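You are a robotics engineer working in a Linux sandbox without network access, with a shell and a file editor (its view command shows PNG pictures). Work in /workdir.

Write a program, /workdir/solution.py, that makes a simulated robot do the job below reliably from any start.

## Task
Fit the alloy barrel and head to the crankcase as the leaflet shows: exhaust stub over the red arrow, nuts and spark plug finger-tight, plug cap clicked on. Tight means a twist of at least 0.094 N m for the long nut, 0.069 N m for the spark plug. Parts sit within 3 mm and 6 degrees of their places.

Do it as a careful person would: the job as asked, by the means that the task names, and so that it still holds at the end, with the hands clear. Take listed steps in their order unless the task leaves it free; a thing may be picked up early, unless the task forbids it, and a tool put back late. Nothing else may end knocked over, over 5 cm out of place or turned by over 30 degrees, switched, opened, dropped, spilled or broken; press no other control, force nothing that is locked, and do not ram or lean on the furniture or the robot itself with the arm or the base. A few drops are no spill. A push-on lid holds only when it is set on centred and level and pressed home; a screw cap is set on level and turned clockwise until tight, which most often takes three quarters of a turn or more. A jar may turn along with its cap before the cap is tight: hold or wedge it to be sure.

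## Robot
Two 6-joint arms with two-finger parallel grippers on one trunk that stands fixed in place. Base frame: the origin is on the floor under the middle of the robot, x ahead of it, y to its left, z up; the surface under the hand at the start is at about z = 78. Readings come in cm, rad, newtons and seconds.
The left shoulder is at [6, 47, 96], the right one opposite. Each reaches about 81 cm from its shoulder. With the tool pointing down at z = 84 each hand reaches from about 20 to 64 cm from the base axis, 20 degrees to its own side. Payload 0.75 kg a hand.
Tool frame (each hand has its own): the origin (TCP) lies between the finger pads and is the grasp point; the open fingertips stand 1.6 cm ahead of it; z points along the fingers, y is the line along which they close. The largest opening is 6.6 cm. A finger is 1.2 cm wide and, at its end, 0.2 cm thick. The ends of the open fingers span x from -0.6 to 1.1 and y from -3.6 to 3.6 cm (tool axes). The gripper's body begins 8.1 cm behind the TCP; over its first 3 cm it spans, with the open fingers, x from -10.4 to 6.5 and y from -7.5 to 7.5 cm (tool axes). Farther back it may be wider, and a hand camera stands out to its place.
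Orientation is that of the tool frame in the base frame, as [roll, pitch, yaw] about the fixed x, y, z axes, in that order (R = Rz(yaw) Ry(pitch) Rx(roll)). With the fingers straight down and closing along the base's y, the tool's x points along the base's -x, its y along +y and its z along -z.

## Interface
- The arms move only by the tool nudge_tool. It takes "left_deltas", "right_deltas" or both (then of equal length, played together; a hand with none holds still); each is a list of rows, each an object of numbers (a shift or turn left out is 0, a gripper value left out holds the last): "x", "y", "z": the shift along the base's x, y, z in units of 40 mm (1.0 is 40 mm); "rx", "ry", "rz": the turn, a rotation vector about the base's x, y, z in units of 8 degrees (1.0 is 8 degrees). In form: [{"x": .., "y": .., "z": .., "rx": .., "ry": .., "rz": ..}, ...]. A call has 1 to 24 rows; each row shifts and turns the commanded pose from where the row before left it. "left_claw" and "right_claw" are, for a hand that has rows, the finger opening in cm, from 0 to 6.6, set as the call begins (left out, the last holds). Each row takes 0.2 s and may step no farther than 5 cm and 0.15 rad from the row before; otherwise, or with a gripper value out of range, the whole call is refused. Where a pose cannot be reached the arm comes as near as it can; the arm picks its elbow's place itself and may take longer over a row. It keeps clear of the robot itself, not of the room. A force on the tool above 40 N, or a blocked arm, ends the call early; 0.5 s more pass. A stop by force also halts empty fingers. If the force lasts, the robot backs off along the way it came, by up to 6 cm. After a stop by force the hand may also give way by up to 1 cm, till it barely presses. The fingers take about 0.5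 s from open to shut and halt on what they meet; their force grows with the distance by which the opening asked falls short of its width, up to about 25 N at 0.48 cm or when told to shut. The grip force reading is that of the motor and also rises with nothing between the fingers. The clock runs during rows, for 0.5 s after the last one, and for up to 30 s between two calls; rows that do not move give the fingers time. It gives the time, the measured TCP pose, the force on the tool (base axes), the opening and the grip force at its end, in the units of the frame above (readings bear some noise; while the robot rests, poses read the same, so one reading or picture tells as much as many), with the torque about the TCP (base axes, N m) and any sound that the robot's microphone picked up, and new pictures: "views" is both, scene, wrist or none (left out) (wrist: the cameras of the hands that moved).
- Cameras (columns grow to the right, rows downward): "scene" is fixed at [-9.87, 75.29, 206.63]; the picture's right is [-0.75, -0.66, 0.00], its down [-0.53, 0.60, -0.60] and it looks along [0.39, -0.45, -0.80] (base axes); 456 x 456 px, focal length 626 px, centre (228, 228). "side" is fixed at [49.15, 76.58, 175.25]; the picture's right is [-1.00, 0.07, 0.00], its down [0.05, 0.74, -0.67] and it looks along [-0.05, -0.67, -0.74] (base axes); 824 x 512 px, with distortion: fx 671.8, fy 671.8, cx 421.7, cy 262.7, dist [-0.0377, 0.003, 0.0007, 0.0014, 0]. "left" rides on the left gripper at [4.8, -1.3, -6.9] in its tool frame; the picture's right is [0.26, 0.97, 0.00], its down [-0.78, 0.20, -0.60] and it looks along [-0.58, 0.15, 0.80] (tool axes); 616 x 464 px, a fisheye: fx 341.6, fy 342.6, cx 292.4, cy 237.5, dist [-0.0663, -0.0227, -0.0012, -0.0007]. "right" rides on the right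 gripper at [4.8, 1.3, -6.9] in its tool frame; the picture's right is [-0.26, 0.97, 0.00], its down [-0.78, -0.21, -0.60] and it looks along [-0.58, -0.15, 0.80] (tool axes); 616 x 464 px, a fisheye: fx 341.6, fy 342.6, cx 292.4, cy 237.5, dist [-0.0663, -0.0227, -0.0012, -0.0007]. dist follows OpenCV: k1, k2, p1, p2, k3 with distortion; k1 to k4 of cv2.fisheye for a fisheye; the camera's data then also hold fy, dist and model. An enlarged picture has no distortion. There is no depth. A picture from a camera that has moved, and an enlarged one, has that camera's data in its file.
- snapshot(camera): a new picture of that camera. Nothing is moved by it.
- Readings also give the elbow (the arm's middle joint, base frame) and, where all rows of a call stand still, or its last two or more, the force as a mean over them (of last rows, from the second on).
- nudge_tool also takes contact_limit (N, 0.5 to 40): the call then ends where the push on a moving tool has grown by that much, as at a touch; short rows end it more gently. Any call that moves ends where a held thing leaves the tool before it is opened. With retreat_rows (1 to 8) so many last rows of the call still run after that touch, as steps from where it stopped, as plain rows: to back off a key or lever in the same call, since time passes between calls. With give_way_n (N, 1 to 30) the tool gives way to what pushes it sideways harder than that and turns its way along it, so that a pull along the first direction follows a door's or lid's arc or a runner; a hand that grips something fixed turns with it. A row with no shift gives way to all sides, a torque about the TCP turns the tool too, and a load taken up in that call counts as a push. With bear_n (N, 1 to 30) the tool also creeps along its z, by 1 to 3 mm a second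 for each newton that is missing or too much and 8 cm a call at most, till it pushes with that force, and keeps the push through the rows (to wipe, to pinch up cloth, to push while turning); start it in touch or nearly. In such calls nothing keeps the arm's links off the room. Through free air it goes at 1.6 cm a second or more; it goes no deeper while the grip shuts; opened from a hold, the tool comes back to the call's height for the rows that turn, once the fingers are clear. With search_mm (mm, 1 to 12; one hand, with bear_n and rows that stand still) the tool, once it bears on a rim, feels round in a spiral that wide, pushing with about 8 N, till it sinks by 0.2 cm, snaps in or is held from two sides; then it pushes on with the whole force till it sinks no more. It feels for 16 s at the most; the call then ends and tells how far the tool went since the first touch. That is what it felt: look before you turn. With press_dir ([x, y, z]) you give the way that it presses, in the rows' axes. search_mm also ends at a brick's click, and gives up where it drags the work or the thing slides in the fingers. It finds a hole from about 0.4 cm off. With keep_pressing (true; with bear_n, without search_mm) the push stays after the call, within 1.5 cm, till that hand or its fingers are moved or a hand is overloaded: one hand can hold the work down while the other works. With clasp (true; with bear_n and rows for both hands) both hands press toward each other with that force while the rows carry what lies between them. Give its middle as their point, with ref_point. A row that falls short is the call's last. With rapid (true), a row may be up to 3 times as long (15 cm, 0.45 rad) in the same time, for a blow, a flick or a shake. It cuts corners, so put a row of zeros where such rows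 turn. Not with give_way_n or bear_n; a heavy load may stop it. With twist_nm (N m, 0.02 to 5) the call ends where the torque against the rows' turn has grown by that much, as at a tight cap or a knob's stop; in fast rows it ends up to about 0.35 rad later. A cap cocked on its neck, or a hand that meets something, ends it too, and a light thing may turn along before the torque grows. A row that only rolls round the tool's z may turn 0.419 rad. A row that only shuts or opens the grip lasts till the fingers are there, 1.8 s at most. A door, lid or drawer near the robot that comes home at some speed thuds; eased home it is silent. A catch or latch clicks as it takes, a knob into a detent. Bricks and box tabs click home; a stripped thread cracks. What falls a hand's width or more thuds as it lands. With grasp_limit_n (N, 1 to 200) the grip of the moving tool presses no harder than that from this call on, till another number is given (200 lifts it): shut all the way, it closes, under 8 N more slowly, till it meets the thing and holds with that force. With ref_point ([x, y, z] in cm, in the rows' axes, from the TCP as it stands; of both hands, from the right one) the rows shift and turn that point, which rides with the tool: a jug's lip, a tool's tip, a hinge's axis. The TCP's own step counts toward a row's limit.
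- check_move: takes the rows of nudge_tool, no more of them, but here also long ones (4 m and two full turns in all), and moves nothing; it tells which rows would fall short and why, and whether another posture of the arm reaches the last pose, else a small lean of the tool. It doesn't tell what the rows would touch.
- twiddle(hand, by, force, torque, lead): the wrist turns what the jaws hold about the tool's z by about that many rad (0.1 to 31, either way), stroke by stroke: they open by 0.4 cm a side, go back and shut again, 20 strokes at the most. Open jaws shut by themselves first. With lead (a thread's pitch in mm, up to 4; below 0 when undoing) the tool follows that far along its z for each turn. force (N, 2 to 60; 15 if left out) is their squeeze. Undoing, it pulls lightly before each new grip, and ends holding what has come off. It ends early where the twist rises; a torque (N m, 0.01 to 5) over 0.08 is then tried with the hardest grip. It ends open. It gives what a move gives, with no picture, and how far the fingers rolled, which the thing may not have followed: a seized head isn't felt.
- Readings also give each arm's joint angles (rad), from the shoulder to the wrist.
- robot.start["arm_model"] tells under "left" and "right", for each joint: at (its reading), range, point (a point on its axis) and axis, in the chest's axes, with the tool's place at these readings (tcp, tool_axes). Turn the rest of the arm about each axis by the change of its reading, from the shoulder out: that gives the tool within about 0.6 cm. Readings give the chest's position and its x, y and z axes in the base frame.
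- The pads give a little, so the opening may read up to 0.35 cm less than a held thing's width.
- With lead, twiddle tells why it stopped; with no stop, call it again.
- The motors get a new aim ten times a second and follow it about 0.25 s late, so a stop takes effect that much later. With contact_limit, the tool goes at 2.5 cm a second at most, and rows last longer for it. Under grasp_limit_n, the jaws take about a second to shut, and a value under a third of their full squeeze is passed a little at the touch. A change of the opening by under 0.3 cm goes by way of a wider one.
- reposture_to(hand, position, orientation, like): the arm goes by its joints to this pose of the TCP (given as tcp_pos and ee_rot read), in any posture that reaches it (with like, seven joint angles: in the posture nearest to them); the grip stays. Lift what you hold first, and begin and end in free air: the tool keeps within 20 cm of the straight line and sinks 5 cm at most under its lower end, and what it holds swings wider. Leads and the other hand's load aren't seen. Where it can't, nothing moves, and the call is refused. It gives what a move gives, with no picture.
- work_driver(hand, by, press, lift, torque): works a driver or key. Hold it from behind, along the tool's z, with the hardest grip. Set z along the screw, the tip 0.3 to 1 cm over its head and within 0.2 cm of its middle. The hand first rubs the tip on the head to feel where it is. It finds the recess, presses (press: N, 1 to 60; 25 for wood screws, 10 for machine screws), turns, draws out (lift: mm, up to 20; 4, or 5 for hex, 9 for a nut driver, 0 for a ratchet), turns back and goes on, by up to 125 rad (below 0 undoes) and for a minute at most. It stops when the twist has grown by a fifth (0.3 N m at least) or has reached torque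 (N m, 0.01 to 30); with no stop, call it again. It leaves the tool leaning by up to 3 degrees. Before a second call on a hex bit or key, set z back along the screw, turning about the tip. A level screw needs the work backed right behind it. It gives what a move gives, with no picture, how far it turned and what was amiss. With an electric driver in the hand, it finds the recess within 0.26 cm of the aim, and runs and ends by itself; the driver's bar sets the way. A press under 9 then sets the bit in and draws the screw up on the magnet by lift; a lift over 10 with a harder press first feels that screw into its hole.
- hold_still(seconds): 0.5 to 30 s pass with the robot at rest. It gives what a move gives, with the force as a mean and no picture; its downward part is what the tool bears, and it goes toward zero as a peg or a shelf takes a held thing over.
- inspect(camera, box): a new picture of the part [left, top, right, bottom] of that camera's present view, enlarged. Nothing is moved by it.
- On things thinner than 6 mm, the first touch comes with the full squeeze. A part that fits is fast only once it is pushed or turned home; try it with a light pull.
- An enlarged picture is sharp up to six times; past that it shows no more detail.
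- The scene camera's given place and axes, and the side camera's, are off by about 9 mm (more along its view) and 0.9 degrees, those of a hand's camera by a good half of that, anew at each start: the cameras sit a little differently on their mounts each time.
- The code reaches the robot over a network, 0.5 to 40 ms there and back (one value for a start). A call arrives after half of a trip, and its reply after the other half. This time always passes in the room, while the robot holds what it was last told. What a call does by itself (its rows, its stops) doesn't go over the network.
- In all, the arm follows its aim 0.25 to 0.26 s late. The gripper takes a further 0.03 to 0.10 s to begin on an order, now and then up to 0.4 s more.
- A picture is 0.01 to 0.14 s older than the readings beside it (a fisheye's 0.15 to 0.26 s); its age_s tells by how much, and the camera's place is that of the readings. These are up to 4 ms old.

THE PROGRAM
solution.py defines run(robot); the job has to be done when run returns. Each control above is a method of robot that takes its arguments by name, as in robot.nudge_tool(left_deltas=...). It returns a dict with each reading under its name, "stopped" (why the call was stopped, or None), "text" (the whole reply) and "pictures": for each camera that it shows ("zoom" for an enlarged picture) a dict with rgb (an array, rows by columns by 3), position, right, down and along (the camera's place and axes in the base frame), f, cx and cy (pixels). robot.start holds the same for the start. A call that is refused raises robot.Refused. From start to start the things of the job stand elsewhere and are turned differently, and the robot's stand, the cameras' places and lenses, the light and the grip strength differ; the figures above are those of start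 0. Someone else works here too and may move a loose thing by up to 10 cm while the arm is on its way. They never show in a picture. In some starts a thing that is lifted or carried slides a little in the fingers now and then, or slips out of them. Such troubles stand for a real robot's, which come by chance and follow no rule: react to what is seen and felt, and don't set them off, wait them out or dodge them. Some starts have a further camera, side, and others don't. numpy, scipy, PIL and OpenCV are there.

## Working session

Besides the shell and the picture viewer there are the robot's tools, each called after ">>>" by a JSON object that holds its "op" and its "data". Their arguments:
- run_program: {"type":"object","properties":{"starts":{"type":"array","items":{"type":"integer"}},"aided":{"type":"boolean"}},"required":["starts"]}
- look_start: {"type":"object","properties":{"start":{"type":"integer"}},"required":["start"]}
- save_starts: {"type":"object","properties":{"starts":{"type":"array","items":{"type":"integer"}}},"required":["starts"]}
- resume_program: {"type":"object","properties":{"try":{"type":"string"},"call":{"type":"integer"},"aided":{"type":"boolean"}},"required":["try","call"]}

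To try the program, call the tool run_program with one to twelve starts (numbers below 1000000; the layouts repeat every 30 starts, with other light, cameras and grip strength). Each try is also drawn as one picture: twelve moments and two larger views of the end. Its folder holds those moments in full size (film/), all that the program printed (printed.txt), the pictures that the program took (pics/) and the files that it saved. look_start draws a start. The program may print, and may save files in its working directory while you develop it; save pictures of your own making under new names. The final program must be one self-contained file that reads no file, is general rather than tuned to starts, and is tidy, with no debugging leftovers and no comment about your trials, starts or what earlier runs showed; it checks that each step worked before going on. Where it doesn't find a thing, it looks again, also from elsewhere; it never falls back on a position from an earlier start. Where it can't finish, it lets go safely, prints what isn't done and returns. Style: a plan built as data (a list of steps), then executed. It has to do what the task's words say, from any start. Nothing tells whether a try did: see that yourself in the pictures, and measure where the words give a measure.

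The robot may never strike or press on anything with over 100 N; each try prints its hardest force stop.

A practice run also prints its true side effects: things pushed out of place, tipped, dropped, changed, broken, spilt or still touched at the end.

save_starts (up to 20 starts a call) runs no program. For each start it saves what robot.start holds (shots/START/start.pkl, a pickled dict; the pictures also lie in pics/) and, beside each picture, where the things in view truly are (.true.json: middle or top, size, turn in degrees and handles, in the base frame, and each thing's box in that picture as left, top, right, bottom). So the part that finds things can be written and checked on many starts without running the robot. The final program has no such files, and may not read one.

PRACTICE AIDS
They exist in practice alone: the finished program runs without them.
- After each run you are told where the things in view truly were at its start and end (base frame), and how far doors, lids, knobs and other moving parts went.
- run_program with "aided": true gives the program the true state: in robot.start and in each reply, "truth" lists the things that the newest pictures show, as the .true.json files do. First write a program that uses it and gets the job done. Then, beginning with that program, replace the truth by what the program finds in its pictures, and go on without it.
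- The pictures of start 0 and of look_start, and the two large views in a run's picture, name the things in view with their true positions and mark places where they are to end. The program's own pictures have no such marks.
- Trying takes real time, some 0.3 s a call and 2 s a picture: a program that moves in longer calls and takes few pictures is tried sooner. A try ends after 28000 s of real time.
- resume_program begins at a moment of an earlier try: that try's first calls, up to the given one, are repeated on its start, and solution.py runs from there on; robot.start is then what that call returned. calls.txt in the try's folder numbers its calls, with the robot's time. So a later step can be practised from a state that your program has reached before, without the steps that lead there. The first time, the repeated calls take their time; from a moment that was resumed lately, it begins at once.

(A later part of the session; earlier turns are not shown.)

```bash
cd /workdir; cat src/k_job.py; cat exp/dev.py exp/r1.py
```

```text
# ---------------------------------------------------------------- fitting the parts

# A part's place: the kind of thing that it goes on and its pose there; how far above that the two
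# first meet, and at what height in the part; how far above it the fingers let go.
Seat = collections.namedtuple("Seat", "kind base pose entry mouth release")

# A way to turn a part: the fingertips' height over its seat and its width there, the twist (N m) that
# ends it, the angle of a stroke, and the most strokes that it is given.
Twirl = collections.namedtuple("Twirl", "height width twist stroke strokes")

ATTEMPTS = 8            # at each step


class Job:
    """The steps of the job; each one can be taken up again from where it has got to."""

    def __init__(self, robot):
        self.robot = robot
        self.right, self.left = Arm(robot, "right"), Arm(robot, "left")
        self.scene = Scene([self.right, self.left])
        self.sight = Sight(self.scene)
        self.hands = Hands(self.scene, self.sight)
        self.site = None        # where the crankcase has been drawn to

    def calibrate(self):
        for arm in self.scene.arms:
            arm.follow([np.r_[arm.q[0], self.scene.home(arm)[1:5], arm.q[5]]])
        self.sight.calibrate()

    def survey(self):
        """Finds the parts; a small one that is hidden now is looked for again when its turn comes."""
        self.sight.search(self.scene.parts, rounds=1)
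        self.sight.find([part for part in self.scene.parts if part.kind.radius > 2])
        self.scene.surveyed = True
        self.sight.search(self.scene.parts, rounds=2)

    def draw_near(self):
        self.hands.draw_near()
        self.right.jaws(FULL_OPENING)
        self.sight.calibration.marks.clear()
        self.sight.find_arrow(self.right)
        for _ in range(5):
            self.sight.sight_mark(self.right, self.scene.engine)
        self.site = self.scene.engine.pose

    def recover(self):
        """After a setback: notes what is lost, frees the hands, and sees whether the engine has moved."""
        scene, engine = self.scene, self.scene.engine
        for arm in scene.arms:
            arm.stay(3)
            thing = None if arm.held and self.hands.has_lost(arm) else arm.held
            if thing is engine or thing and thing.seat and self.gap(thing.seat, arm.tool() @ arm.grip) is not None:
                self.hands.release(arm)
                thing.rest_on(thing.seat and self.base_of(thing.seat))
            elif thing is None and arm.shut:
                arm.jaws(arm.opening + 1.0)
            scene.back_off(arm)
        if scene.surveyed and engine.pose is not None:
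            self.sight.follow_engine(self.right)
            if self.site is not None and not scene.mounted() and (
                    engine.pose is None or apart(self.site, engine.pose)[0] > 1):
                self.draw_near()

    def stand_back(self):
        """Puts down what the hands hold, and takes them away from the work."""
        for arm in self.scene.arms:
            if arm.held:
                self.hands.put_down(arm)
            self.scene.back_off(arm)
            self.scene.park(arm)

    def attempt(self, name, action, *arguments):
        """Carries out one step, and takes it up again after setbacks; tells whether it was done."""
        for number in range(ATTEMPTS):
            try:
                if number:
                    self.recover()
                action(self, *arguments)
                return True
            except (Setback, self.robot.Refused) as setback:
                print(f"Setback in '{name}': {setback}")
        return False

    def base_of(self, seat):
        return next(thing for thing in [self.scene.engine] + self.scene.parts if thing.kind is seat.base)

    def part_for(self, seat):
        """The part meant for a seat; of several alike, the nearest that is still free."""
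        parts = [thing for thing in self.scene.parts if thing.kind is seat.kind]
        if not any(thing.seat is seat for thing in parts):
            min((thing for thing in parts if thing.seat is None), key=lambda thing: np.inf if thing.pose is None
                else norm(thing.middle() - self.right.shoulder)).seat = seat
        return next(thing for thing in parts if thing.seat is seat)

    def way_in(self, seat, grip, pinch):
        """Of the turns at which a part fits its seat, the one that suits a grip best; None if none does."""
        scene, ways = self.scene, []
        place = self.base_of(seat).pose @ seat.pose
        for yaw in np.arange(0, 6.2, seat.kind.period if seat.kind.radius > 2 else np.pi / 6):
            tool = place @ flat(0, 0, seat.release + 0.2, yaw) @ inv(grip)
            q = scene.reach(self.right, tool, seat.entry - seat.release + CLEAR, pinch.width + 0.6,
                            scene.standing(self.part_for(seat)))
            if q is not None and pinch.use == TO_MOUNT:
                ways.append((strain(q), yaw))
        return turn(EZ * min(ways)[1]) if ways else None

    def gap(self, seat, pose=None):
        """How far above its seat a part is, if it is started on it; else None."""
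        pose = self.part_for(seat).pose if pose is None else pose
        if pose is None or self.base_of(seat).pose is None:
            return None
        local = inv(self.base_of(seat).pose @ seat.pose) @ pose
        twist = wrap(yaw_of(local), seat.kind.period) if seat.kind.radius > 2 else 0
        on = norm(local[:2, 3]) < 0.45 and tilt_of(local) < 12 * DEG and abs(twist) < 6 * DEG
        return local[2, 3] if on and -0.6 < local[2, 3] < seat.entry - 0.25 else None

    def look_at_seat(self, seat):
        """Looks for a part on or over its seat, from other sides if need be."""
        arm, part, base = self.right, self.part_for(seat), self.base_of(seat)
        place = base.pose @ seat.pose
        yaws = (0, 20, 40) if seat.kind.period == 60 * DEG else (0,)
        poses = [place @ flat(0, 0, z, yaw * DEG)
                 for z in np.linspace(0, seat.entry, int(seat.entry / 1.2) + 2) for yaw in yaws]
        for attempt in range(3):
            if attempt:
                self.sight.face(arm, apply(place, seat.kind.skin), 20, 30, part)
            _, fit = self.sight.refit(arm, part, poses, doubt(place, 0.3, 4, 10, 0.6), 0.5)
            if fit:
                part.pose, gap = fit.pose, self.gap(seat, fit.pose)
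                if gap is not None and (gap < 0.3 or seat.kind.radius < 2):
                    part.pose = place @ flat(0, 0, max(gap, 0), yaw_of(inv(place) @ fit.pose))
                return part.rest_on(base)
        part.lose()

    def locate(self, base):
        """Measures anew where the engine is, and then the thing on it that the next part goes on."""
        engine = self.scene.engine
        _, fit = self.sight.refit(self.right, engine, [engine.pose], doubt(engine.pose, 0.2, 0.3), 0.5)
        if not fit:
            raise Setback("the engine is not where it was")
        engine.pose = fit.pose
        if self.scene.mounted():
            prior = doubt(base.pose, 0.1, 0.1, height=0.01, about=2 * base.kind.middle)
            nuts = [part for part in self.scene.mounted() if part.kind is NUT and part.carrier is base]
            _, fit = self.sight.refit(self.right, base, [base.pose], prior, 0.15, riders=nuts)
            if fit and apart(fit.pose, base.pose)[0] < 0.3:
                base.pose = fit.pose

    def insert(self, seat):
        """Lines the part in the right hand up with its seat, and lowers it till it is on."""
        arm, base = self.right, self.base_of(seat)
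        way = self.way_in(seat, arm.grip, arm.pinch)

        def aim(lift):
            return base.pose @ seat.pose @ shift(0, 0, lift) @ way @ inv(arm.grip)

        self.scene.go(arm, arm.solve(aim(seat.entry + CLEAR), 0.05))
        for _ in range(4):
            arm.sounds.clear()
            self.hands.check_grip(arm)
            self.locate(base)
            arm.poise(aim(seat.entry + 0.4), 0.05, apply(arm.grip, EZ * seat.mouth), 16)
            if arm.sink(aim(max(seat.entry - 1.0, seat.release))[2, 3]) < min(0.5, seat.entry - seat.release - 0.2):
                return self.work_down(aim(seat.release))
            arm.straight(aim(seat.entry + 1.5))
        raise Setback(f"the {seat.kind.name} does not go on")

    def work_down(self, goal):
        """Lowers the right hand to a pose, and tries a little to each side where its load catches."""
        for aside in ring(0.18, 5)[[0, 2, 4, 1, 3]]:
            left = self.right.sink(goal[2, 3], 12.0)
            if left < 0.5:
                return
            self.right.settle(shift(*aside, left + 0.5) @ goal, 0.08, self.right.grip[:3, 3], 5)
        self.right.sink(goal[2, 3], 12.0)

    def sits(self, seat, within):
        gap = self.gap(seat)
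        return gap is not None and gap < within

    def start_on(self, seat, within):
        """Gets a part onto its seat, where the fingers still hold it, unless it is this near to it already."""
        part = self.part_for(seat)
        if part.pose is None and part.last is not None and norm((part.last - self.scene.engine.middle())[:2]) < 8:
            self.look_at_seat(seat)
        if self.right.held is part or not self.sits(seat, within):
            self.hands.fetch(part, lambda grip, pinch: self.way_in(seat, grip, pinch) is not None)
            self.insert(seat)

    def confirm(self, seat, within=0.3):
        """Lets go of a part, and makes sure that it sits on its seat."""
        if self.right.held:
            self.hands.release(self.right)
        self.look_at_seat(seat)
        if not self.sits(seat, within):
            raise Setback(f"the {seat.kind.name} is not on its seat")

    def slide_on(self, seat):
        """Puts a part on the studs. A gasket that hangs on them is taken down by the next part."""
        within = seat.entry if seat.kind in GASKETS else 0.3
        self.start_on(seat, within)
        self.confirm(seat, within)

    def click_on(self, seat):
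        arm = self.right
        self.start_on(seat, 0.3 if arm.heard("snap") else -1)
        for push in (12.0, 17.0, 22.0):
            if not arm.heard("snap"):
                arm.sink(arm.tool()[2, 3] - 1.0, push)
        self.confirm(seat)
        if not arm.heard("snap"):
            raise Setback(f"the {seat.kind.name} has not clicked")

    def wind(self, seat, twirl):
        """Turns a part clockwise, stroke by stroke, till it twice resists with a twist; tells whether it did."""
        arm, opening, stops = self.right, twirl.width + 1.0, 0
        rise = seat.kind.height - twirl.height + CLEAR

        def grasp(lift, tool):
            place = self.base_of(seat).pose @ seat.pose @ shift(0, 0, twirl.height + lift)
            return frame(place[:3, 3], -place[:3, 2], tool[:3, 0]) @ shift(-PAD)

        if arm.held:
            self.hands.let_go(arm, opening)
            arm.straight(grasp(0, arm.tool()))
        else:
            arm.jaws(opening)
            self.scene.go(arm, arm.solve(grasp(rise, arm.leaning(self.scene.engine.middle(), 0, -FLAT)), 0.05))
            self.locate(self.base_of(seat))
            arm.poise(grasp(rise - CLEAR + 1, arm.tool()), 0.15, PAD)
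            arm.sink(grasp(0, arm.tool())[2, 3])
        for _ in range(twirl.strokes):
            arm.roll(-twirl.stroke / 2 - arm.q[5], 0.36, 0.25)
            arm.settle(grasp(0, arm.tool()), 0.1, PAD, 4)
            arm.jaws(0)
            if arm.opening < 0.5:
                raise Setback(f"the fingers do not find the {seat.kind.name} on its thread")
            end = arm.q[5] + twirl.stroke
            while stops < 2 and end - arm.q[5] > 0.6:
                start = arm.q[5]
                stopped = arm.roll(end - start, 0.1 if stops else twirl.stroke / 15.5, twirl.twist)
                stops = stopped * (1 + stops * (arm.q[5] - start < 0.6))
            arm.jaws(opening)
            if stops == 2:
                break
        arm.lift(rise, 5.0)
        return stops == 2

    def screw_on(self, seat, twirl):
        self.start_on(seat, seat.entry)
        self.wind(seat, twirl)
        self.confirm(seat)

    def tighten(self, seat, twirl):
        if not self.wind(seat, twirl):
            raise Setback(f"the {seat.kind.name} does not come tight")


FLAT = np.pi / 3
NUT_SEATS = [Seat(NUT, CRANKCASE, shift(*stud, 19.0), 1.1, 0, 0.5) for stud in STUDS[[0, 2, 1, 3]]]
PLUG_SEAT = Seat(PLUG, HEAD, shift(0, 0, 0.6), 1.2, 0, 0.3)
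PLAN = [
    ("learn the errors of the arms", Job.calibrate),
    ("find the parts", Job.survey),
    ("draw the crankcase within reach", Job.draw_near),
    ("fit the base gasket", Job.slide_on, Seat(BASE_GASKET, CRANKCASE, shift(0, 0, 10.8), 9.3, 0, 5.8)),
    ("fit the barrel", Job.slide_on, Seat(BARREL, CRANKCASE, shift(0, 0, 9.7), 9.2, 1.2, 0)),
    ("fit the head gasket", Job.slide_on, Seat(HEAD_GASKET, CRANKCASE, shift(0, 0, 17.7), 2.4, 0, 0.8)),
    ("fit the head", Job.slide_on, Seat(HEAD, CRANKCASE, shift(0, 0, 17.8), 2.3, 0, 0)),
    *[("run a long nut down", Job.screw_on, seat, Twirl(2.3, 1.4, 0.1, 5 * FLAT, 7)) for seat in NUT_SEATS],
    *[("tighten a long nut", Job.tighten, seat, Twirl(2.3, 1.4, twist, 2 * FLAT, 5))
      for twist in (0.09, 0.22) for seat in NUT_SEATS],
    ("screw the spark plug in", Job.screw_on, PLUG_SEAT, Twirl(3.5, 1.0, 0.1, 5 * FLAT, 7)),
    ("tighten the spark plug", Job.tighten, PLUG_SEAT, Twirl(2.2, 1.6, 0.18, 2 * FLAT, 5)),
    ("click the plug cap on", Job.click_on, Seat(CAP, PLUG, shift(0, 0, 3.2), 3.2, 0, 0)),
    ("take the hands clear", Job.stand_back),
]


def run(robot):
    job = Job(robot)
    for number, step in enumerate(PLAN):
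        if not job.attempt(*step):
            job.attempt(*PLAN[-1])
            print("Not done:", "; ".join(name for name, *_ in PLAN[number:-1]))
            return
    print("The top end is fitted.")
import pickle,os,time,glob,traceback
np.set_printoptions(suppress=True,linewidth=200,precision=2)
class Proxy:
    def __init__(s,r): s.r=r;s.n=0;s.start=r.start;s.Refused=r.Refused;s.truth=r.start.get('truth',[]);s.t=r.start['t']
    def __getattr__(s,k):
        def f(**a):
            if time.time()-T0>LIMIT+300: raise RuntimeError('time')
            s.n+=1;o=getattr(s.r,k)(**a);s.t=o.get('t',s.t)
            if o.get('truth') and k=='inspect': s.truth=o['truth']
            tx=[l for l in o['text'].split('\n') if l and not l.startswith(('left_','right_','t:','chest','truth'))] if k not in('inspect','snapshot') else []
            if (o.get('stopped') and 'torque grew' not in o['stopped']) or k not in('nudge_tool','inspect','snapshot') or any('joints allow' not in l and 'stopped' not in l for l in tx): log(' ',k,{x:y for x,y in a.items() if 'deltas' not in x},'|'.join(l for l in tx if 'joints allow' not in l)[:600])
            return o
        return f
LOGF=open('log.txt','w')
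def log(*a): print(f'[{P.n} {P.t:.0f}s]',*a,file=LOGF,flush=True)
def pp(kind,T): return f'{apply(T,kind.middle)} y{yaw_of(T)/DEG:.1f} t{tilt_of(T)/DEG:.1f}'
def tru(kind,T):
    c=[t for t in P.truth if t['name']==kind.name]
    if not c: return ''
    t=min(c,key=lambda t:norm(t['centre']-apply(T,kind.middle)));return f"| true {t['centre']} y{t.get('yaw')} t{t.get('tilt')} z{t.get('foot_top_z')}"
def keep(view,items,tag,**more):
    img=view.rgb.copy()
    for sh,po in items:
        for p in view.outline(sh,po)[1]: cv2.circle(img,tuple(np.round(p*16).astype(int)),16,(255,0,255),-1,cv2.LINE_AA,4)
    cv2.putText(img,f'{P.n} {tag}',(5,22),0,.7,(255,255,0),2);cv2.imwrite(f'o_{P.n:04d}.jpg',img[...,::-1])
    pickle.dump((dict(n=P.n,jpg=cv2.imencode('.jpg',view.rgb,[cv2.IMWRITE_JPEG_QUALITY,97,cv2.IMWRITE_JPEG_SAMPLING_FACTOR,cv2.IMWRITE_JPEG_SAMPLING_FACTOR_444])[1],f=view.f,cx=view.centre[0]+.5,cy=view.centre[1]+.5,pose=view.pose,tag=tag,fit=[po for _,po in items],truth=P.truth,**more)),VIEWS);VIEWS.flush()
VIEWS=open('views.pkl','wb');LAST={}
def patch(cls,name):
    old=getattr(cls,name)
    def deco(f): setattr(cls,name,lambda *a,**k:f(old,*a,**k))
    return deco
_refit=refit
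def refit(*a,**k):
    LAST['kind']=a[1];LAST['screens']=a[5];LAST['fit']=_refit(*a,**k);return LAST['fit']
@patch(Sight,'refit')
def _(old,s,arm,thing,poses,*a,**k):
    v,f=old(s,arm,thing,poses,*a,**k)
    if v is None: log('   refit',thing.kind.name,'out of view');return v,f
    g=LAST['fit'];held=arm.held is thing;K=thing.kind;R=arm.tool()[:3,:3] if held else np.eye(3)
    keep(v,[(LAST['kind'].shape,g.pose)],f'{K.name} {merit(g):.2f}',kind=K.name,tool=arm.tool(),w=arm.opening,held=held,start=poses[0])
    log('   grip' if held else '   refit',arm.side[0],K.name,f'm{merit(g):.2f} n{g.count}','' if f else 'BAD','d',(apply(g.pose,K.middle)-apply(poses[0],K.middle))@R,(turn_of(g.pose@inv(poses[0]))@R/DEG).round(1),pp(K,g.pose),tru(K,g.pose),f'w{arm.opening}' if held else '')
    return v,f
@patch(Sight,'convinces')
def _(old,s,arm,v,K,g):
    r=old(s,arm,v,K,g);keep(v,[(K.shape,g.pose)],f'? {K.name} {merit(g):.2f} {r}',kind=K.name,tool=arm.tool(),w=arm.opening,wood=s.woods[arm]);log('   examine',arm.side[0],K.name,f'm{merit(g):.2f} n{g.count}',r,pp(K,g.pose),tru(K,g.pose));return r
@patch(Sight,'identify')
def _(old,s,arm,v,missing,*a):
    keep(v,[],'sweep',tool=arm.tool(),w=arm.opening,wood=s.woods[arm],board=s.scene.board.pose);log('  sweep',arm.side[0],v.on_level(v.size/2,79.2)[0],[t.kind.name for t in missing]);return old(s,arm,v,missing,*a)
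@patch(Hands,'pick')
def _(old,s,arm,thing,pinch):
    ck();log(' PICK',arm.side,thing.kind.name,pp(thing.kind,thing.pose),f'lean {180-tilt_of(thing.pose@pinch.pose)/DEG:.0f} use {pinch.use} cost {pinch.cost:.1f}');old(s,arm,thing,pinch);log('   closed',arm.opening,'of',round(pinch.width,2))
@patch(Hands,'release')
def _(old,s,arm,*a):
    log(' RELEASE',arm.held.kind.name,pp(arm.held.kind,arm.tool()@arm.grip),'w',arm.opening,'F',arm.force);return old(s,arm,*a)
@patch(Arm,'settle')
def _(old,s,pose,within=.06,point=(0,0,0),*a,**k):
    n=P.n;r=old(s,pose,within,point,*a,**k);log('   settle',r,P.n-n,apply(s.tool(),point)-apply(pose,point),(turn_of(s.tool()@inv(pose))/DEG).round(1));return r
@patch(Arm,'sink')
def _(old,s,*a,**k):
    T=s.tool();r=old(s,*a,**k);log('   sink left',round(r,2),'moved',(s.tool()-T)[:3,3],(turn_of(s.tool()@inv(T))/DEG).round(1),'F',s.force);return r
@patch(Job,'insert')
def _(old,s,seat,*a):
    ck();log(' INSERT',seat.kind.name);return old(s,seat,*a)
@patch(Sight,'sight_fingers')
def _(old,s,arm):
    r=old(s,arm);log('   fingers',arm.side,r,arm.errors[9:12],arm.errors[12:]/DEG);return r
@patch(Arm,'roll')
def _(old,s,by,*a,**k):
    q=s.q[5];r=old(s,by,*a,**k)
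    if by>0 or s.reply['stopped']: log(f'   roll {q:.2f}>{s.q[5]:.2f}','STOP' if s.reply['stopped'] else '','lag',round(turn_of(inv(link_poses(s.q)[-1])@s.aim)[2]*1000),'Mz',s.reply['right_wrist_torque'][2],'w',s.opening,'tip',round(apply(inv(LAST['job'].scene.engine.pose)@s.tool(),EZ*TIP)[2],2))
    return r
def _ids(): return {**{k.name:k for k in PARTS+[CRANKCASE,WORKPLACE]},'robot':P,**{f'seat{i}':s[2] for i,s in reversed(list(enumerate(PLAN))) if len(s)>2}}
def ck():
    I={id(v):k for k,v in _ids().items()}
    class Pk(pickle.Pickler):
        def persistent_id(s,o): return I.get(id(o)) or ('cls:'+o.__name__ if isinstance(o,type) and globals().get(o.__name__) is o else None)
    with open(f'ck_{P.n:04d}.pkl','wb') as f: Pk(f).dump((LAST['job'],LAST['step'],P.n))
def begin(robot):
    global P
    P=Proxy(robot)
    if robot.start['t']>0:
        I=_ids()
        class Un(pickle.Unpickler):
            def persistent_load(s,k): return globals()[k[4:]] if k.startswith('cls:') else I[k]
        job,step,P.n=Un(open(open('/workdir/resume.txt').read().strip(),'rb')).load()
        if os.path.exists('/workdir/fix.py'): exec(open('/workdir/fix.py').read(),globals(),dict(job=job))
        for a in job.scene.arms:
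            q=a.q
            if 'left_tcp_pos' in robot.start: a.take(robot.start);log('resumed',a.side,(a.q-q)*1000)
    else: job,step=Job(P),0
    for a in job.scene.arms: a.lens={**a.lens,'rgb':a.lens['rgb'][:,:,:0]}
    LAST.update(job=job,step=step);return job,step
def end(): log('cpu',round(time.process_time()))
_print=print
def print(*a,**k):
    if not k: log('!!',*a)
    _print(*a,**k)
@patch(Job,'recover')
def _(old,s):
    ck();log(' RECOVER');return old(s)
def steps(job,first,last,recover=False):
    for i in range(first,last):
        LAST['step']=i;ck();log('STEP',i,PLAN[i][0],'cpu',round(time.process_time()))
        if recover and i==first: job.attempt('recover',Job.recover)
        if not job.attempt(*PLAN[i]): _print('FAILED',i,PLAN[i][0]);return False
        if i==0: log([(a.errors[:6]/DEG).round(1) for a in job.scene.arms],pp(WORKPLACE,job.scene.board.pose))
        if time.time()-T0>LIMIT: _print('TIME',i);return False
    LAST['step']=last;ck();_print('DONE');return True
T0=time.time();LIMIT=6000
ATTEMPTS=5
def run(robot):
    job,step=begin(robot)
    try: steps(job,step,len(PLAN))
    except Exception: log(traceback.format_exc());_print(traceback.format_exc()[-600:])
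    end()
```

```bash
cd /workdir; cat src/i_sight.py; cat src/g_scene.py
```

```text
# ---------------------------------------------------------------- looking

SWEEP = 17.0            # radius of the patch of table that one picture searches
LIKELY = np.array([50.0, 0, BOARD_TOP])     # the middle of where the arms can work


class Sight:
    """Finds things with the hands' cameras, and measures where they are."""

    def __init__(self, scene):
        self.scene = scene
        self.calibration = Calibration(scene.arms)
        self.woods = {}                                 # arm -> the board's tint in its camera
        self.postures = {arm: [arm.q] for arm in scene.arms}    # those calibrated so far

    def screens(self, eye, point, radius, *but):
        """The shapes and poses of what may stand between an eye and a ball round a point."""
        placed = [(thing.kind, thing.pose) for thing in self.scene.standing(self.scene.board, *but)]
        placed += [(arm.held.kind, arm.tool() @ arm.grip) for arm in self.scene.arms
                   if arm.held and arm.held not in but]
        sight = np.linspace(eye, point, 25)
        screens = [(kind.shape, pose) for kind, pose in placed
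                   if norm(sight - apply(pose, kind.middle), axis=1).min() < kind.size + radius]
        if self.scene.board.pose is not None:
            screens.append((WORKPLACE.shape, shift(0, 0, -0.3) @ self.scene.board.pose))
        return screens

    def viewpoints(self, arm, point, near, far, count=12, roll=1.0):
        """Some free postures from which an arm's camera looks down on a point, past the fingers."""
        gaze, found = unit([-0.34, 0.12 * arm.outward, 0.94]), []
        for *angles, distance in self.scene.chance.uniform([-0.4, -roll, -0.5, near],
                                                           [1.2, roll, 0.5, far], (2500, 4)):
            pose = arm.leaning(point, *angles)
            if pose[2, :3] @ gaze < -0.66:
                q = arm.solve(pose @ shift(-arm.eye()[:3, 3] - gaze * distance))
                if (q is not None and abs(q[3]) < 1.2 and q[4] > 0.5 and arm.tool(q)[2, 3] > BOARD_TOP + 11
                        and self.scene.clearance(arm, q) > 3):
                    found.append(q)
                    if len(found) == count:
                        break
        return found

    def in_view(self, arm, q, points, *but):
        """Which of the points a posture would show in one picture."""
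        tool, middle = arm.tool(q), points.mean(axis=0)
        eye = (tool @ arm.eye())[:3, 3]
        shown = norm(np.cross(points - middle, unit(middle - eye)), axis=1) < SWEEP
        for shape, pose in self.screens(eye, middle, SWEEP, *but) + [(fingers(arm.opening), tool)]:
            shown &= ~shape.hides(apply(inv(pose), points), apply(inv(pose), eye), grow=0.2)
        return shown

    def face(self, arm, points, near, far, *but):
        """Takes a camera to where it sees most of these points; tells which they are."""
        postures = self.viewpoints(arm, points.mean(axis=0), near, far)
        if not postures:
            return np.zeros(len(points), bool)
        self.scene.go(arm, max(postures, key=lambda q: self.in_view(arm, q, points, *but).mean()
                               - 0.04 * norm(q - arm.q)))
        return self.in_view(arm, arm.q, points, *but)

    def nearest_arm(self, point):
        return min(self.scene.arms, key=lambda arm: norm(point - arm.shoulder) + 4 * arm.outward)

    # -- finding

    def ground(self):
        """Points all over where things may be."""
        if self.scene.board.pose is None:
            return level_grid((30, -45), (72, 45), 3, BOARD_TOP).reshape(-1, 3)
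        points = level_grid((-17, -69), (23, 47), 3, 0.3).reshape(-1, 3)
        return apply(self.scene.board.pose, points[WORKPLACE.shape.gap(points + EZ * 2) > 0.4])

    def search(self, wanted, arm=None, slop=0.0, rounds=3):
        """Looks the table over, from where they were last and from new sides, till all are found."""
        for round_number in range(rounds):
            unseen = self.ground()
            for _ in range(16):
                missing = [thing for thing in wanted if thing.pose is None]
                if not missing or len(unseen) == 0:
                    break
                focus = LIKELY - 40 * EY if missing[0].last is None else missing[0].last
                patches = norm(unseen - unseen[:, None], axis=2) < SWEEP - 2
                patch = np.flatnonzero(patches[np.argmax(patches @ np.exp(-norm(unseen - focus, axis=1) / 30))])
                looker = arm or self.nearest_arm(unseen[patch].mean(axis=0))
                shown = self.face(looker, unseen[patch], 34, 46)
                view = looker.look(unseen[patch].mean(axis=0), SWEEP + 2) if shown.any() else None
                if view:
                    self.identify(looker, view, missing, slop, round_number > 0)
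                unseen = np.delete(unseen, patch[shown] if shown.mean() > 0.2 else patch, axis=0)

    def find(self, wanted, arm=None, slop=0.0):
        self.search(wanted, arm, slop)
        for thing in wanted:
            if thing.pose is None:
                raise Setback(f"the {thing.kind.name} is nowhere to be seen")

    def unexplained(self, arm, view, colour):
        """The pixels of a colour that lie on the free part of the table and on no known thing."""
        wood, board = self.woods[arm], self.scene.board.pose
        mask = coloured(view, wood, colour)
        known = view.screens + [(thing.kind.shape, thing.pose)
                                for thing in self.scene.standing(self.scene.board)]
        solids = [apply(pose, solid) for shape, pose in known for solid in shape.solids]
        if board is not None:
            solids += [apply(board, solid) for solid in FIXTURES.solids if solid[:, 2].max() > 2]
            mask &= covered(view, [apply(board, at_height(rectangle(21.5, 60, centre=(2.5, -11)), 0))])
            if colour == "metal":
                mask &= (covered(view, [apply(board, at_height(rectangle(*BOARD_HALF - 0.7), 0))])
                         | (tints(view)[..., 2] > wood[2] - 0.25))
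        return mask & (cv2.dilate(covered(view, solids).astype(np.uint8), np.ones((13, 13))) == 0)

    def identify(self, arm, view, missing, slop, thorough):
        """Looks at each patch of a picture that might be a missing thing, and goes nearer when in doubt."""
        doubtful = []
        for kind in sorted({thing.kind for thing in missing}, key=lambda kind: -kind.size):
            for point in blobs(view, self.unexplained(arm, view, kind.colour), kind)[:6]:
                fit = self.examine(arm, missing, kind, point, slop, thorough, False)
                if fit and merit(fit) > (0.3 if thorough else 0.45):
                    doubtful.append((-merit(fit), kind, apply(fit.pose, min(1, 2 / kind.height) * kind.middle)))
        for _, kind, point in sorted(doubtful, key=lambda entry: entry[0]):
            if self.unaccounted(missing, kind, point + EZ, point):
                looker = arm if slop else self.nearest_arm(point)
                self.face(looker, point + at_height(ring(kind.radius, 8), 0.3), 22 + kind.size, 36 + kind.size)
                self.examine(looker, missing, kind, point, slop, True, True)

    def unaccounted(self, missing, kind, eye, point):
        """A missing thing of a kind, unless a known one lies on the line of sight to a point."""
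        known = [other.middle() for other in self.scene.standing() if other.kind is kind]
        if any(norm(np.cross(point - middle, unit(point - eye))) < 1.2 for middle in known):
            return None
        return next((thing for thing in missing if thing.kind is kind and thing.pose is None), None)

    def examine(self, arm, missing, kind, point, slop, thorough, near):
        """Notes a missing thing's pose if an enlarged picture of a point shows it; else gives the best fit."""
        thing = self.unaccounted(missing, kind, (arm.tool() @ arm.eye())[:3, 3], point)
        view = thing and arm.look(point + EZ * 6 * (kind is CRANKCASE), 1.2 * kind.size + 1)
        if view is None:
            return None
        screens = self.screens(view.pose[:3, 3], point, kind.size)
        inside = np.inf if self.scene.board.pose is None else self.scene.inside_board(point)
        levels = [BOARD_TOP] * int(inside > -kind.size) + [TABLE] * int(inside < 2.5 - kind.foot)
        levels += [BOARD_TOP + RISER_HEIGHT] * int(kind in GASKETS and not slop)
        fit = level = recognise(view, kind, point, levels, slop, screens)
        if merit(level) < 0.85 and (abs(inside) < kind.size + 1 or thorough):
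            leaning = recognise(view, kind, point, levels, slop, screens, leaning=True)
            fit = leaning if merit(leaning) > merit(level) + 0.1 else level
        rival = {BARREL: HEAD, HEAD: BARREL}.get(kind)
        if rival and merit(recognise(view, rival, point, levels, slop, screens)) > merit(fit):
            return None
        if not (self.convinces(arm, view, kind, fit) and (near or fit is level)):
            return fit
        thing.pose = fit.pose if slop else self.scene.settled(kind, fit.pose)
        return None

    def convinces(self, arm, view, kind, fit):
        """Whether most of a fitted thing is in view, lies on edges and has its colour."""
        whole = len(kind.shape.outline(apply(inv(fit.pose), view.pose[:3, 3]))[0])
        patch = covered(view, [apply(fit.pose, solid) for solid in kind.shape.solids])
        return (merit(fit) > kind.fair and fit.count > 0.5 * whole
                and coloured(view, self.woods[arm], kind.colour)[patch].mean() > 0.15)

    def find_arrow(self, arm):
        """Turns the crankcase's pose, which looks alike after half a turn, so that -y is the arrow's side."""
        engine = self.scene.engine
        for side in (-1, 1) * 3:
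            patch = apply(engine.pose, at_height(ring(0.3, 8, (0, 5.35 * side)), PLATE_TOP + 0.25))
            view = arm.look(patch, 3) if self.face(arm, patch, 28, 42).all() else None
            for colour, arrow_side in (("red", side), ("blue", -side)) if view else ():
                if from_above(view, coloured(view, self.woods[arm], colour), patch[None]).mean() > 0.7:
                    engine.pose = engine.pose @ turn(EZ * np.pi * (arrow_side > 0))
                    return
        raise Setback("the red arrow is not to be seen")

    # -- measuring

    def refit(self, arm, thing, poses, prior, reach, level=True, riders=None):
        """Takes a picture of where a thing should be; gives it, and the fit if that is good. The
        crankcase is fitted with these riders, or else with all that is on it."""
        if riders is None:
            riders = self.scene.mounted() if thing is self.scene.engine else []
        kind = self.scene.assembly(thing, riders) if riders else thing.kind
        view = arm.look(apply(poses[0], kind.skin), reach + 0.3)
        if view is None:
            return None, None
        screens = self.screens(view.pose[:3, 3], apply(poses[0], kind.middle), kind.size, thing, *riders)
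        fit = refit(view, kind, poses, prior, reach, screens, level)
        return view, fit if merit(fit) > kind.fair - 0.08 else None

    def relocate(self, arm, thing, poses, settled, reach):
        """Finds a standing thing anew near one of some poses; tells whether it could."""
        _, fit = self.refit(arm, thing, poses, resting_doubt(thing.kind, poses[0], 0.1, settled), reach)
        if fit:
            thing.pose = self.scene.settled(thing.kind, fit.pose)
        return fit is not None

    def measure(self, arm, thing, reach=1.0):
        """Tells whether a thing is still about in its place, and notes where exactly."""
        pose = thing.pose
        twists = [0, 10, -10, 25, -25] if thing.kind.period or tilt_of(pose) > 0.3 else [0]
        return self.relocate(arm, thing, [spun(pose, twist * DEG, thing.middle()) for twist in twists],
                             self.scene.settled(thing.kind, pose) is not pose, reach)

    def follow_engine(self, arm):
        """Looks from farther off where the engine stands now."""
        engine = self.scene.engine
        for reach in (1.0, 5.0, 11.0, 11.0):
            self.face(arm, apply(engine.pose, CRANKCASE.skin), 30 + reach, 40 + reach, engine, *self.scene.mounted())
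            if self.measure(arm, engine, reach):
                return
        if self.scene.mounted():
            raise Setback("the engine is not to be seen")
        engine.lose()

    def measure_grip(self, arm):
        """Finds how a thing sits in the fingers; tells whether it could."""
        pinch = shift(0.2, 0, TIP - 0.2)
        poses = [arm.tool() @ pinch @ turn(EY * pitch * DEG) @ inv(pinch) @ arm.grip
                 for pitch in (0, 10, -10, 22, -22, 38, -38)]
        prior = doubt(LYING @ arm.grip, 0.4, 5, 8, 0.15, apply(inv(arm.grip), pinch[:3, 3]))
        _, fit = self.refit(arm, arm.held, poses, prior, 0.8, level=False)
        if fit:
            arm.grip = inv(arm.tool()) @ fit.pose
        return fit is not None

    # -- calibrating

    def sight_fingers(self, arm):
        """Learns how the camera sits on the hand from how it sees the fingers."""
        for opening in (2.0, 6.0):
            arm.jaws(opening)
            view, shape, fits = arm.look(apply(arm.tool(), [0.4, 0, 1]), 4.5), fingers(arm.opening), []
            view.pose, view.screens = arm.eye(), []
            for depth in (-1, -0.5, 0, 0.5, 1):
                pose, _ = slide_onto(view, shape, shift(depth * view.pose[:3, 2]), 1.6, 0.06)
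                fit = fit_shape([view], shape, pose, doubt(pose, 0.5, 0.6), 0.2)
                fits.append(fit_shape([view], shape, fit.pose, doubt(pose, 0.5, 0.6), 0.06))
            if max(map(merit, fits)) < 0.68:
                return False
            self.calibration.note(arm, view, max(fits, key=merit))
            self.calibration.solve()
        return True

    def sight_mark(self, arm, thing):
        """Learns from how a thing looks from a posture unlike the earlier ones; tells whether it was seen."""
        done, calibration = self.postures[arm], self.calibration
        postures = self.viewpoints(arm, apply(thing.pose, 0.6 * thing.kind.middle), 26, 45, 40, roll=2.9)
        if not postures:
            return False
        self.scene.go(arm, max(postures, key=lambda q: norm((q - done) * [3, 3, 3, 1.5, 1.5, 1], axis=1).min()))
        reach = 5.0 if len(done) < 5 or not calibration.has_seen(arm, thing) else 1.5
        poses = [thing.pose @ pose_of(self.scene.chance.normal(0, [0.4] * 3 + [2 * DEG] * 3) * min(k, 1))
                 for k in range(6)]
        view, fit = self.refit(arm, thing, poses, doubt(thing.pose, 2, 5), reach, level=False)
        if fit and merit(fit) > thing.kind.fair and fit.count > 80:
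            done.append(arm.q)
            calibration.note(arm, view, fit, thing)
            calibration.solve()
        return fit is not None

    def overview(self, arm):
        """A wide picture of an arm's half of the table."""
        middle = LIKELY + [-3, 13 * arm.outward - 4, 0]
        self.face(arm, middle + at_height(ring(12, 12), 0), 44, 52)
        view = arm.look(middle, 32)
        if view is None:
            raise Setback("the table is out of view")
        self.woods[arm] = wood_tint(view)
        return view

    def calibrate(self):
        """Learns the errors of both arms' readings, and finds the board."""
        scene = self.scene
        gaskets = [thing for thing in scene.parts if thing.kind in GASKETS]
        right, left = scene.arms
        for arm, marks, shared in ((left, gaskets, []), (right, [scene.engine], gaskets[:1])):
            arm.jaws(FULL_OPENING)
            self.identify(arm, self.overview(arm), [mark for mark in marks if mark.pose is None], 3.0, False)
            self.find(marks, arm, slop=3.0)
            fingers_seen = self.sight_fingers(arm)
            for number in range(24):
                count = len(self.postures[arm])
                if count > 10 and fingers_seen:
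                    break
                choice = marks + shared * (count > 5)
                mark = choice[number % len(choice)]
                if not self.sight_mark(arm, mark) and not self.sight_mark(arm, mark) and mark in marks:
                    mark.lose()
                    self.calibration.marks.pop(mark, None)
                    self.find([mark], arm, slop=3.0)
                fingers_seen = fingers_seen or self.sight_fingers(arm)
            else:
                raise Setback(f"the {arm.side} arm's errors could not be learnt")
        views = [self.overview(arm) for arm in scene.arms]
        scene.board.pose = find_board(views, [self.woods[arm] for arm in scene.arms])
        if scene.board.pose is None:
            raise Setback("the parts board is not to be seen")
# ---------------------------------------------------------------- the scene, and ways through it

TRANSIT = 2.0           # room kept on the way from one place to another
SAFE_HEIGHT = 102.0     # what the hand keeps above while the scene is unknown


class Thing:
    """A thing of the job. Its pose is None while unknown, and follows that of its carrier."""

    def __init__(self, kind, pose=None):
        self.kind = kind
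        self.carrier = None     # what it is mounted on
        self.place = pose       # its pose on the carrier, or else in the base frame
        self.last = None        # where it was before it went missing
        self.seat = None        # the seat that it is meant for

    @property
    def pose(self):
        if self.carrier is None:
            return self.place
        return None if self.carrier.pose is None else self.carrier.pose @ self.place

    @pose.setter
    def pose(self, pose):
        self.place = pose if self.carrier is None else inv(self.carrier.pose) @ pose

    def rest_on(self, carrier):
        pose, self.carrier = self.pose, carrier
        self.pose = pose

    def middle(self):
        return apply(self.pose, self.kind.middle)

    def lose(self):
        if self.pose is not None:
            self.last, self.carrier, self.place = self.middle(), None, None


class Scene:
    """Where things are, and how an arm gets about between them."""

    def __init__(self, arms):
        self.arms = arms
        self.board, self.engine = Thing(WORKPLACE), Thing(CRANKCASE)
        self.parts = [Thing(kind) for kind in PARTS]
        self.surveyed = False
        self.chance = np.random.default_rng(0)

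    def standing(self, *but):
        """The known things that are in no hand, but for these."""
        skip = list(but) + [arm.held for arm in self.arms]
        return [thing for thing in [self.board, self.engine] + self.parts
                if thing.pose is not None and thing not in skip]

    def mounted(self):
        return [part for part in self.parts if part.carrier is not None]

    def assembly(self, thing, riders):
        """A thing with others that are on it, as one kind of thing, which fits less exactly."""
        shape = Shape(1.0).add(thing.kind.shape, np.eye(4))
        for rider in riders:
            shape.add(rider.kind.shape, inv(thing.pose) @ rider.pose)
        kind = Kind(thing.kind.name, shape)
        kind.fair = 0.56
        return kind

    def on_board(self, points):
        """Points in the board's frame."""
        return apply(inv(self.board.pose), points)

    def inside_board(self, point):
        """How far a point lies inside the board's rim; negative beside it."""
        return (BOARD_HALF - np.abs(self.on_board(point)[:2])).min()

    def settled(self, kind, pose):
        """The exact pose of a thing that rests flat at about this pose; the same pose if it leans."""
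        middle, up = apply(pose, kind.middle), pose[:3, 2]
        for rest, level in itertools.product(kind.rests, (TABLE, BOARD_TOP, BOARD_TOP + RISER_HEIGHT)):
            height = level + apply(rest, kind.middle)[2]
            if abs(middle[2] - height) < 0.3 and abs(tilt_of(pose) - tilt_of(rest)) * kind.radius < 0.15:
                yaw = math.atan2(up[0], -up[1]) if tilt_of(rest) > 1 else yaw_of(pose)
                return flat(*middle[:2], level, yaw) @ rest
        return pose

    def clearance(self, arm, q, opening=None, load=None, things=None):
        """The least gap between the things and an arm with its load (points in the tool's frame)."""
        links = [arm.stand() @ pose for pose in link_poses(q + arm.errors[:6])]
        balls = hand_balls(round(arm.opening if opening is None else opening, 1), arm.outward)
        if load is not None:
            balls = np.r_[balls, at_height(load, 0)]
        forearm = np.linspace(links[2][:3, 3], links[3][:3, 3], 10)
        points = np.r_[apply(links[-1], balls[:, :3]), forearm]
        radii = np.r_[balls[:, 3], np.full(len(forearm), 4.0)]
        least = 2 * TRANSIT if self.surveyed else (points[:, 2] - radii).min() - SAFE_HEIGHT
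        for thing in self.standing() if things is None else things:
            local = apply(inv(thing.pose), points)
            near = norm(local - thing.kind.middle, axis=1) - radii < thing.kind.size + least + 0.3
            if near.any():
                least = min(least, (thing.kind.bulk.gap(local[near]) - radii[near]).min())
        return least

    def might_fit(self, arm, tools, openings, things):
        """A quick test of which tool poses leave the hand clear of the things."""
        balls = np.array([hand_balls(round(opening, 1), arm.outward)[:70] for opening in openings]).reshape(-1, 70, 4)
        points = (balls[..., :3] @ tools[:, :3, :3].transpose(0, 2, 1) + tools[:, None, :3, 3]).reshape(-1, 3)
        radii, hit = balls[..., 3].ravel(), np.zeros(len(points), bool)
        for thing in things:
            local = apply(inv(thing.pose), points)
            near = norm(local - thing.kind.middle, axis=1) - radii < thing.kind.size + 1
            hit[near] |= thing.kind.bulk.gap(local[near]) < radii[near]
        return ~hit.reshape(-1, 70).any(axis=1)

    def reach(self, arm, pose, rise, opening, things, load=None):
        """The joint angles for a pose that the tool can come straight down to from rise higher."""
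        q, above = arm.solve(pose), arm.solve(shift(0, 0, rise) @ pose)
        if q is None or above is None or np.abs(q - above).max() > 1:
            return None
        if self.clearance(arm, q, opening, None, things) < 0.0:
            return None
        path = arm.line(pose, shift(0, 0, rise) @ pose)
        free = path and all(self.clearance(arm, step, opening, load, things) > 0.15 for step in path)
        return q if free else None

    def home(self, arm):
        return arm.solve(arm.leaning([30, 34 * arm.outward, 113], 5 * DEG))

    def waypoints(self, arm, goal):
        """Postures by way of which an arm might get to a goal: raised, drawn in, swung aside, at random,
        and with the hand tucked in to spare the shoulder."""
        nodes = [arm.q, goal]
        for q in np.linspace(arm.q, goal, 4):
            nodes += [q + [0, -up, 0, 0, up, 0] for up in (0.07, 0.15, 0.27, 0.42, 0.6)]
            nodes += [q + [0, -up - 0.2, 0.35, 0, up - 0.15, 0] for up in (0.0, 0.2)]
            nodes.append(np.r_[q[0], self.home(arm)[1:5], q[5]])
            nodes += list(q + self.chance.normal([0, -0.25, 0, 0, 0.1, 0], 0.2, (4, 6)))
        for q, aside, up in itertools.product((arm.q, goal), (-0.1, 0.1), (0.04, 0.3)):
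            nodes.append(q + [aside, -up, 0.05, 0, up - 0.05, 0])
        if arm.burden(arm.q) > HEAVY:
            swing, shoulder, elbow, *wrist = arm.q
            for aside in (0, 0.15, -0.15, -0.3, -0.5, -0.7):
                nodes.append([swing + aside, shoulder, elbow, *wrist])
                nodes += [[swing + aside, shoulder - up, elbow + down + up, 0, HIGHEST[4], wrist[2]]
                          for up, down in ((0, -0.2), (0, 0), (0, 0.2), (0.2, -0.1), (0.4, -0.1))]
        return np.r_[nodes[:2], np.clip(nodes[2:], np.minimum(LOWEST, arm.q), HIGHEST)]

    def way(self, arm, goal, room):
        """A short way to a posture that soon gains this room, keeps a load over the table and does
        not raise a heavily laden shoulder; None if there is none."""
        load, nodes = arm.load(), self.waypoints(arm, goal)
        places = np.array([arm.tool(q)[:3, 3] for q in nodes])
        levers = np.array([50, 50, 40, 20, 20, 10])
        ends = [(q, self.clearance(arm, q, load=load) - 0.15) for q in nodes[:2]]

        def needed(q):
            return min([room] + [gap + 0.025 * room ** 2 * norm((q - end) * levers) for end, gap in ends])

        @functools.lru_cache(None)
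        def free(i, j):
            steps = np.linspace(nodes[i], nodes[j], int(norm((nodes[i] - nodes[j]) * levers) / 1.5) + 2)
            return all(self.clearance(arm, q, load=load) >= needed(q) for q in self.chance.permutation(steps))

        costs = norm(places - places[:, None], axis=2) + 4 * norm(nodes - nodes[:, None], axis=2) + 2
        if arm.held:
            costs[:, self.on_board(places)[:, 0] < -BOARD_HALF[0]] += 100
            excess = np.maximum([arm.burden(q) - HEAVY for q in nodes], 0)
            costs += 400 * np.maximum(nodes[:, 1:2] - nodes[:, 1], 0) * np.maximum.outer(excess, excess) ** 2
        while True:
            lengths, before = dijkstra(costs, indices=0, return_predecessors=True)
            if not np.isfinite(lengths[1]):
                return None
            way = [1]
            while way[0] != 0:
                way.insert(0, before[way[0]])
            blocked = next((edge for edge in zip(way, way[1:]) if not free(*edge)), None)
            if blocked is None:
                return nodes[way[1:]]
            costs[blocked] = costs[blocked[::-1]] = np.inf

    def route(self, arm, goal):
        for room in (TRANSIT, 0.7 * TRANSIT, 0.4 * TRANSIT, 0.15 * TRANSIT):
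            way = self.way(arm, goal, room)
            if way is not None:
                return way
        raise Setback(f"the {arm.side} arm finds no free way")

    def back_off(self, arm):
        """Raises a hand till it is clear of everything, with its load."""
        for _ in range(8):
            if self.clearance(arm, arm.q, load=arm.load()) > 0.6:
                break
            arm.hoist(2.0)

    def park(self, arm):
        if np.abs(arm.q - self.home(arm)).max() > 0.2:
            arm.follow(self.route(arm, self.home(arm)))

    def go(self, arm, goal):
        """Takes an arm to a posture, once the other one is out of the way."""
        if goal is None:
            raise Setback(f"the {arm.side} arm cannot reach far enough")
        for other in self.arms:
            if other is not arm:
                self.park(other)
        arm.follow(self.route(arm, goal), 12.0 if arm.held else 16.0)
```

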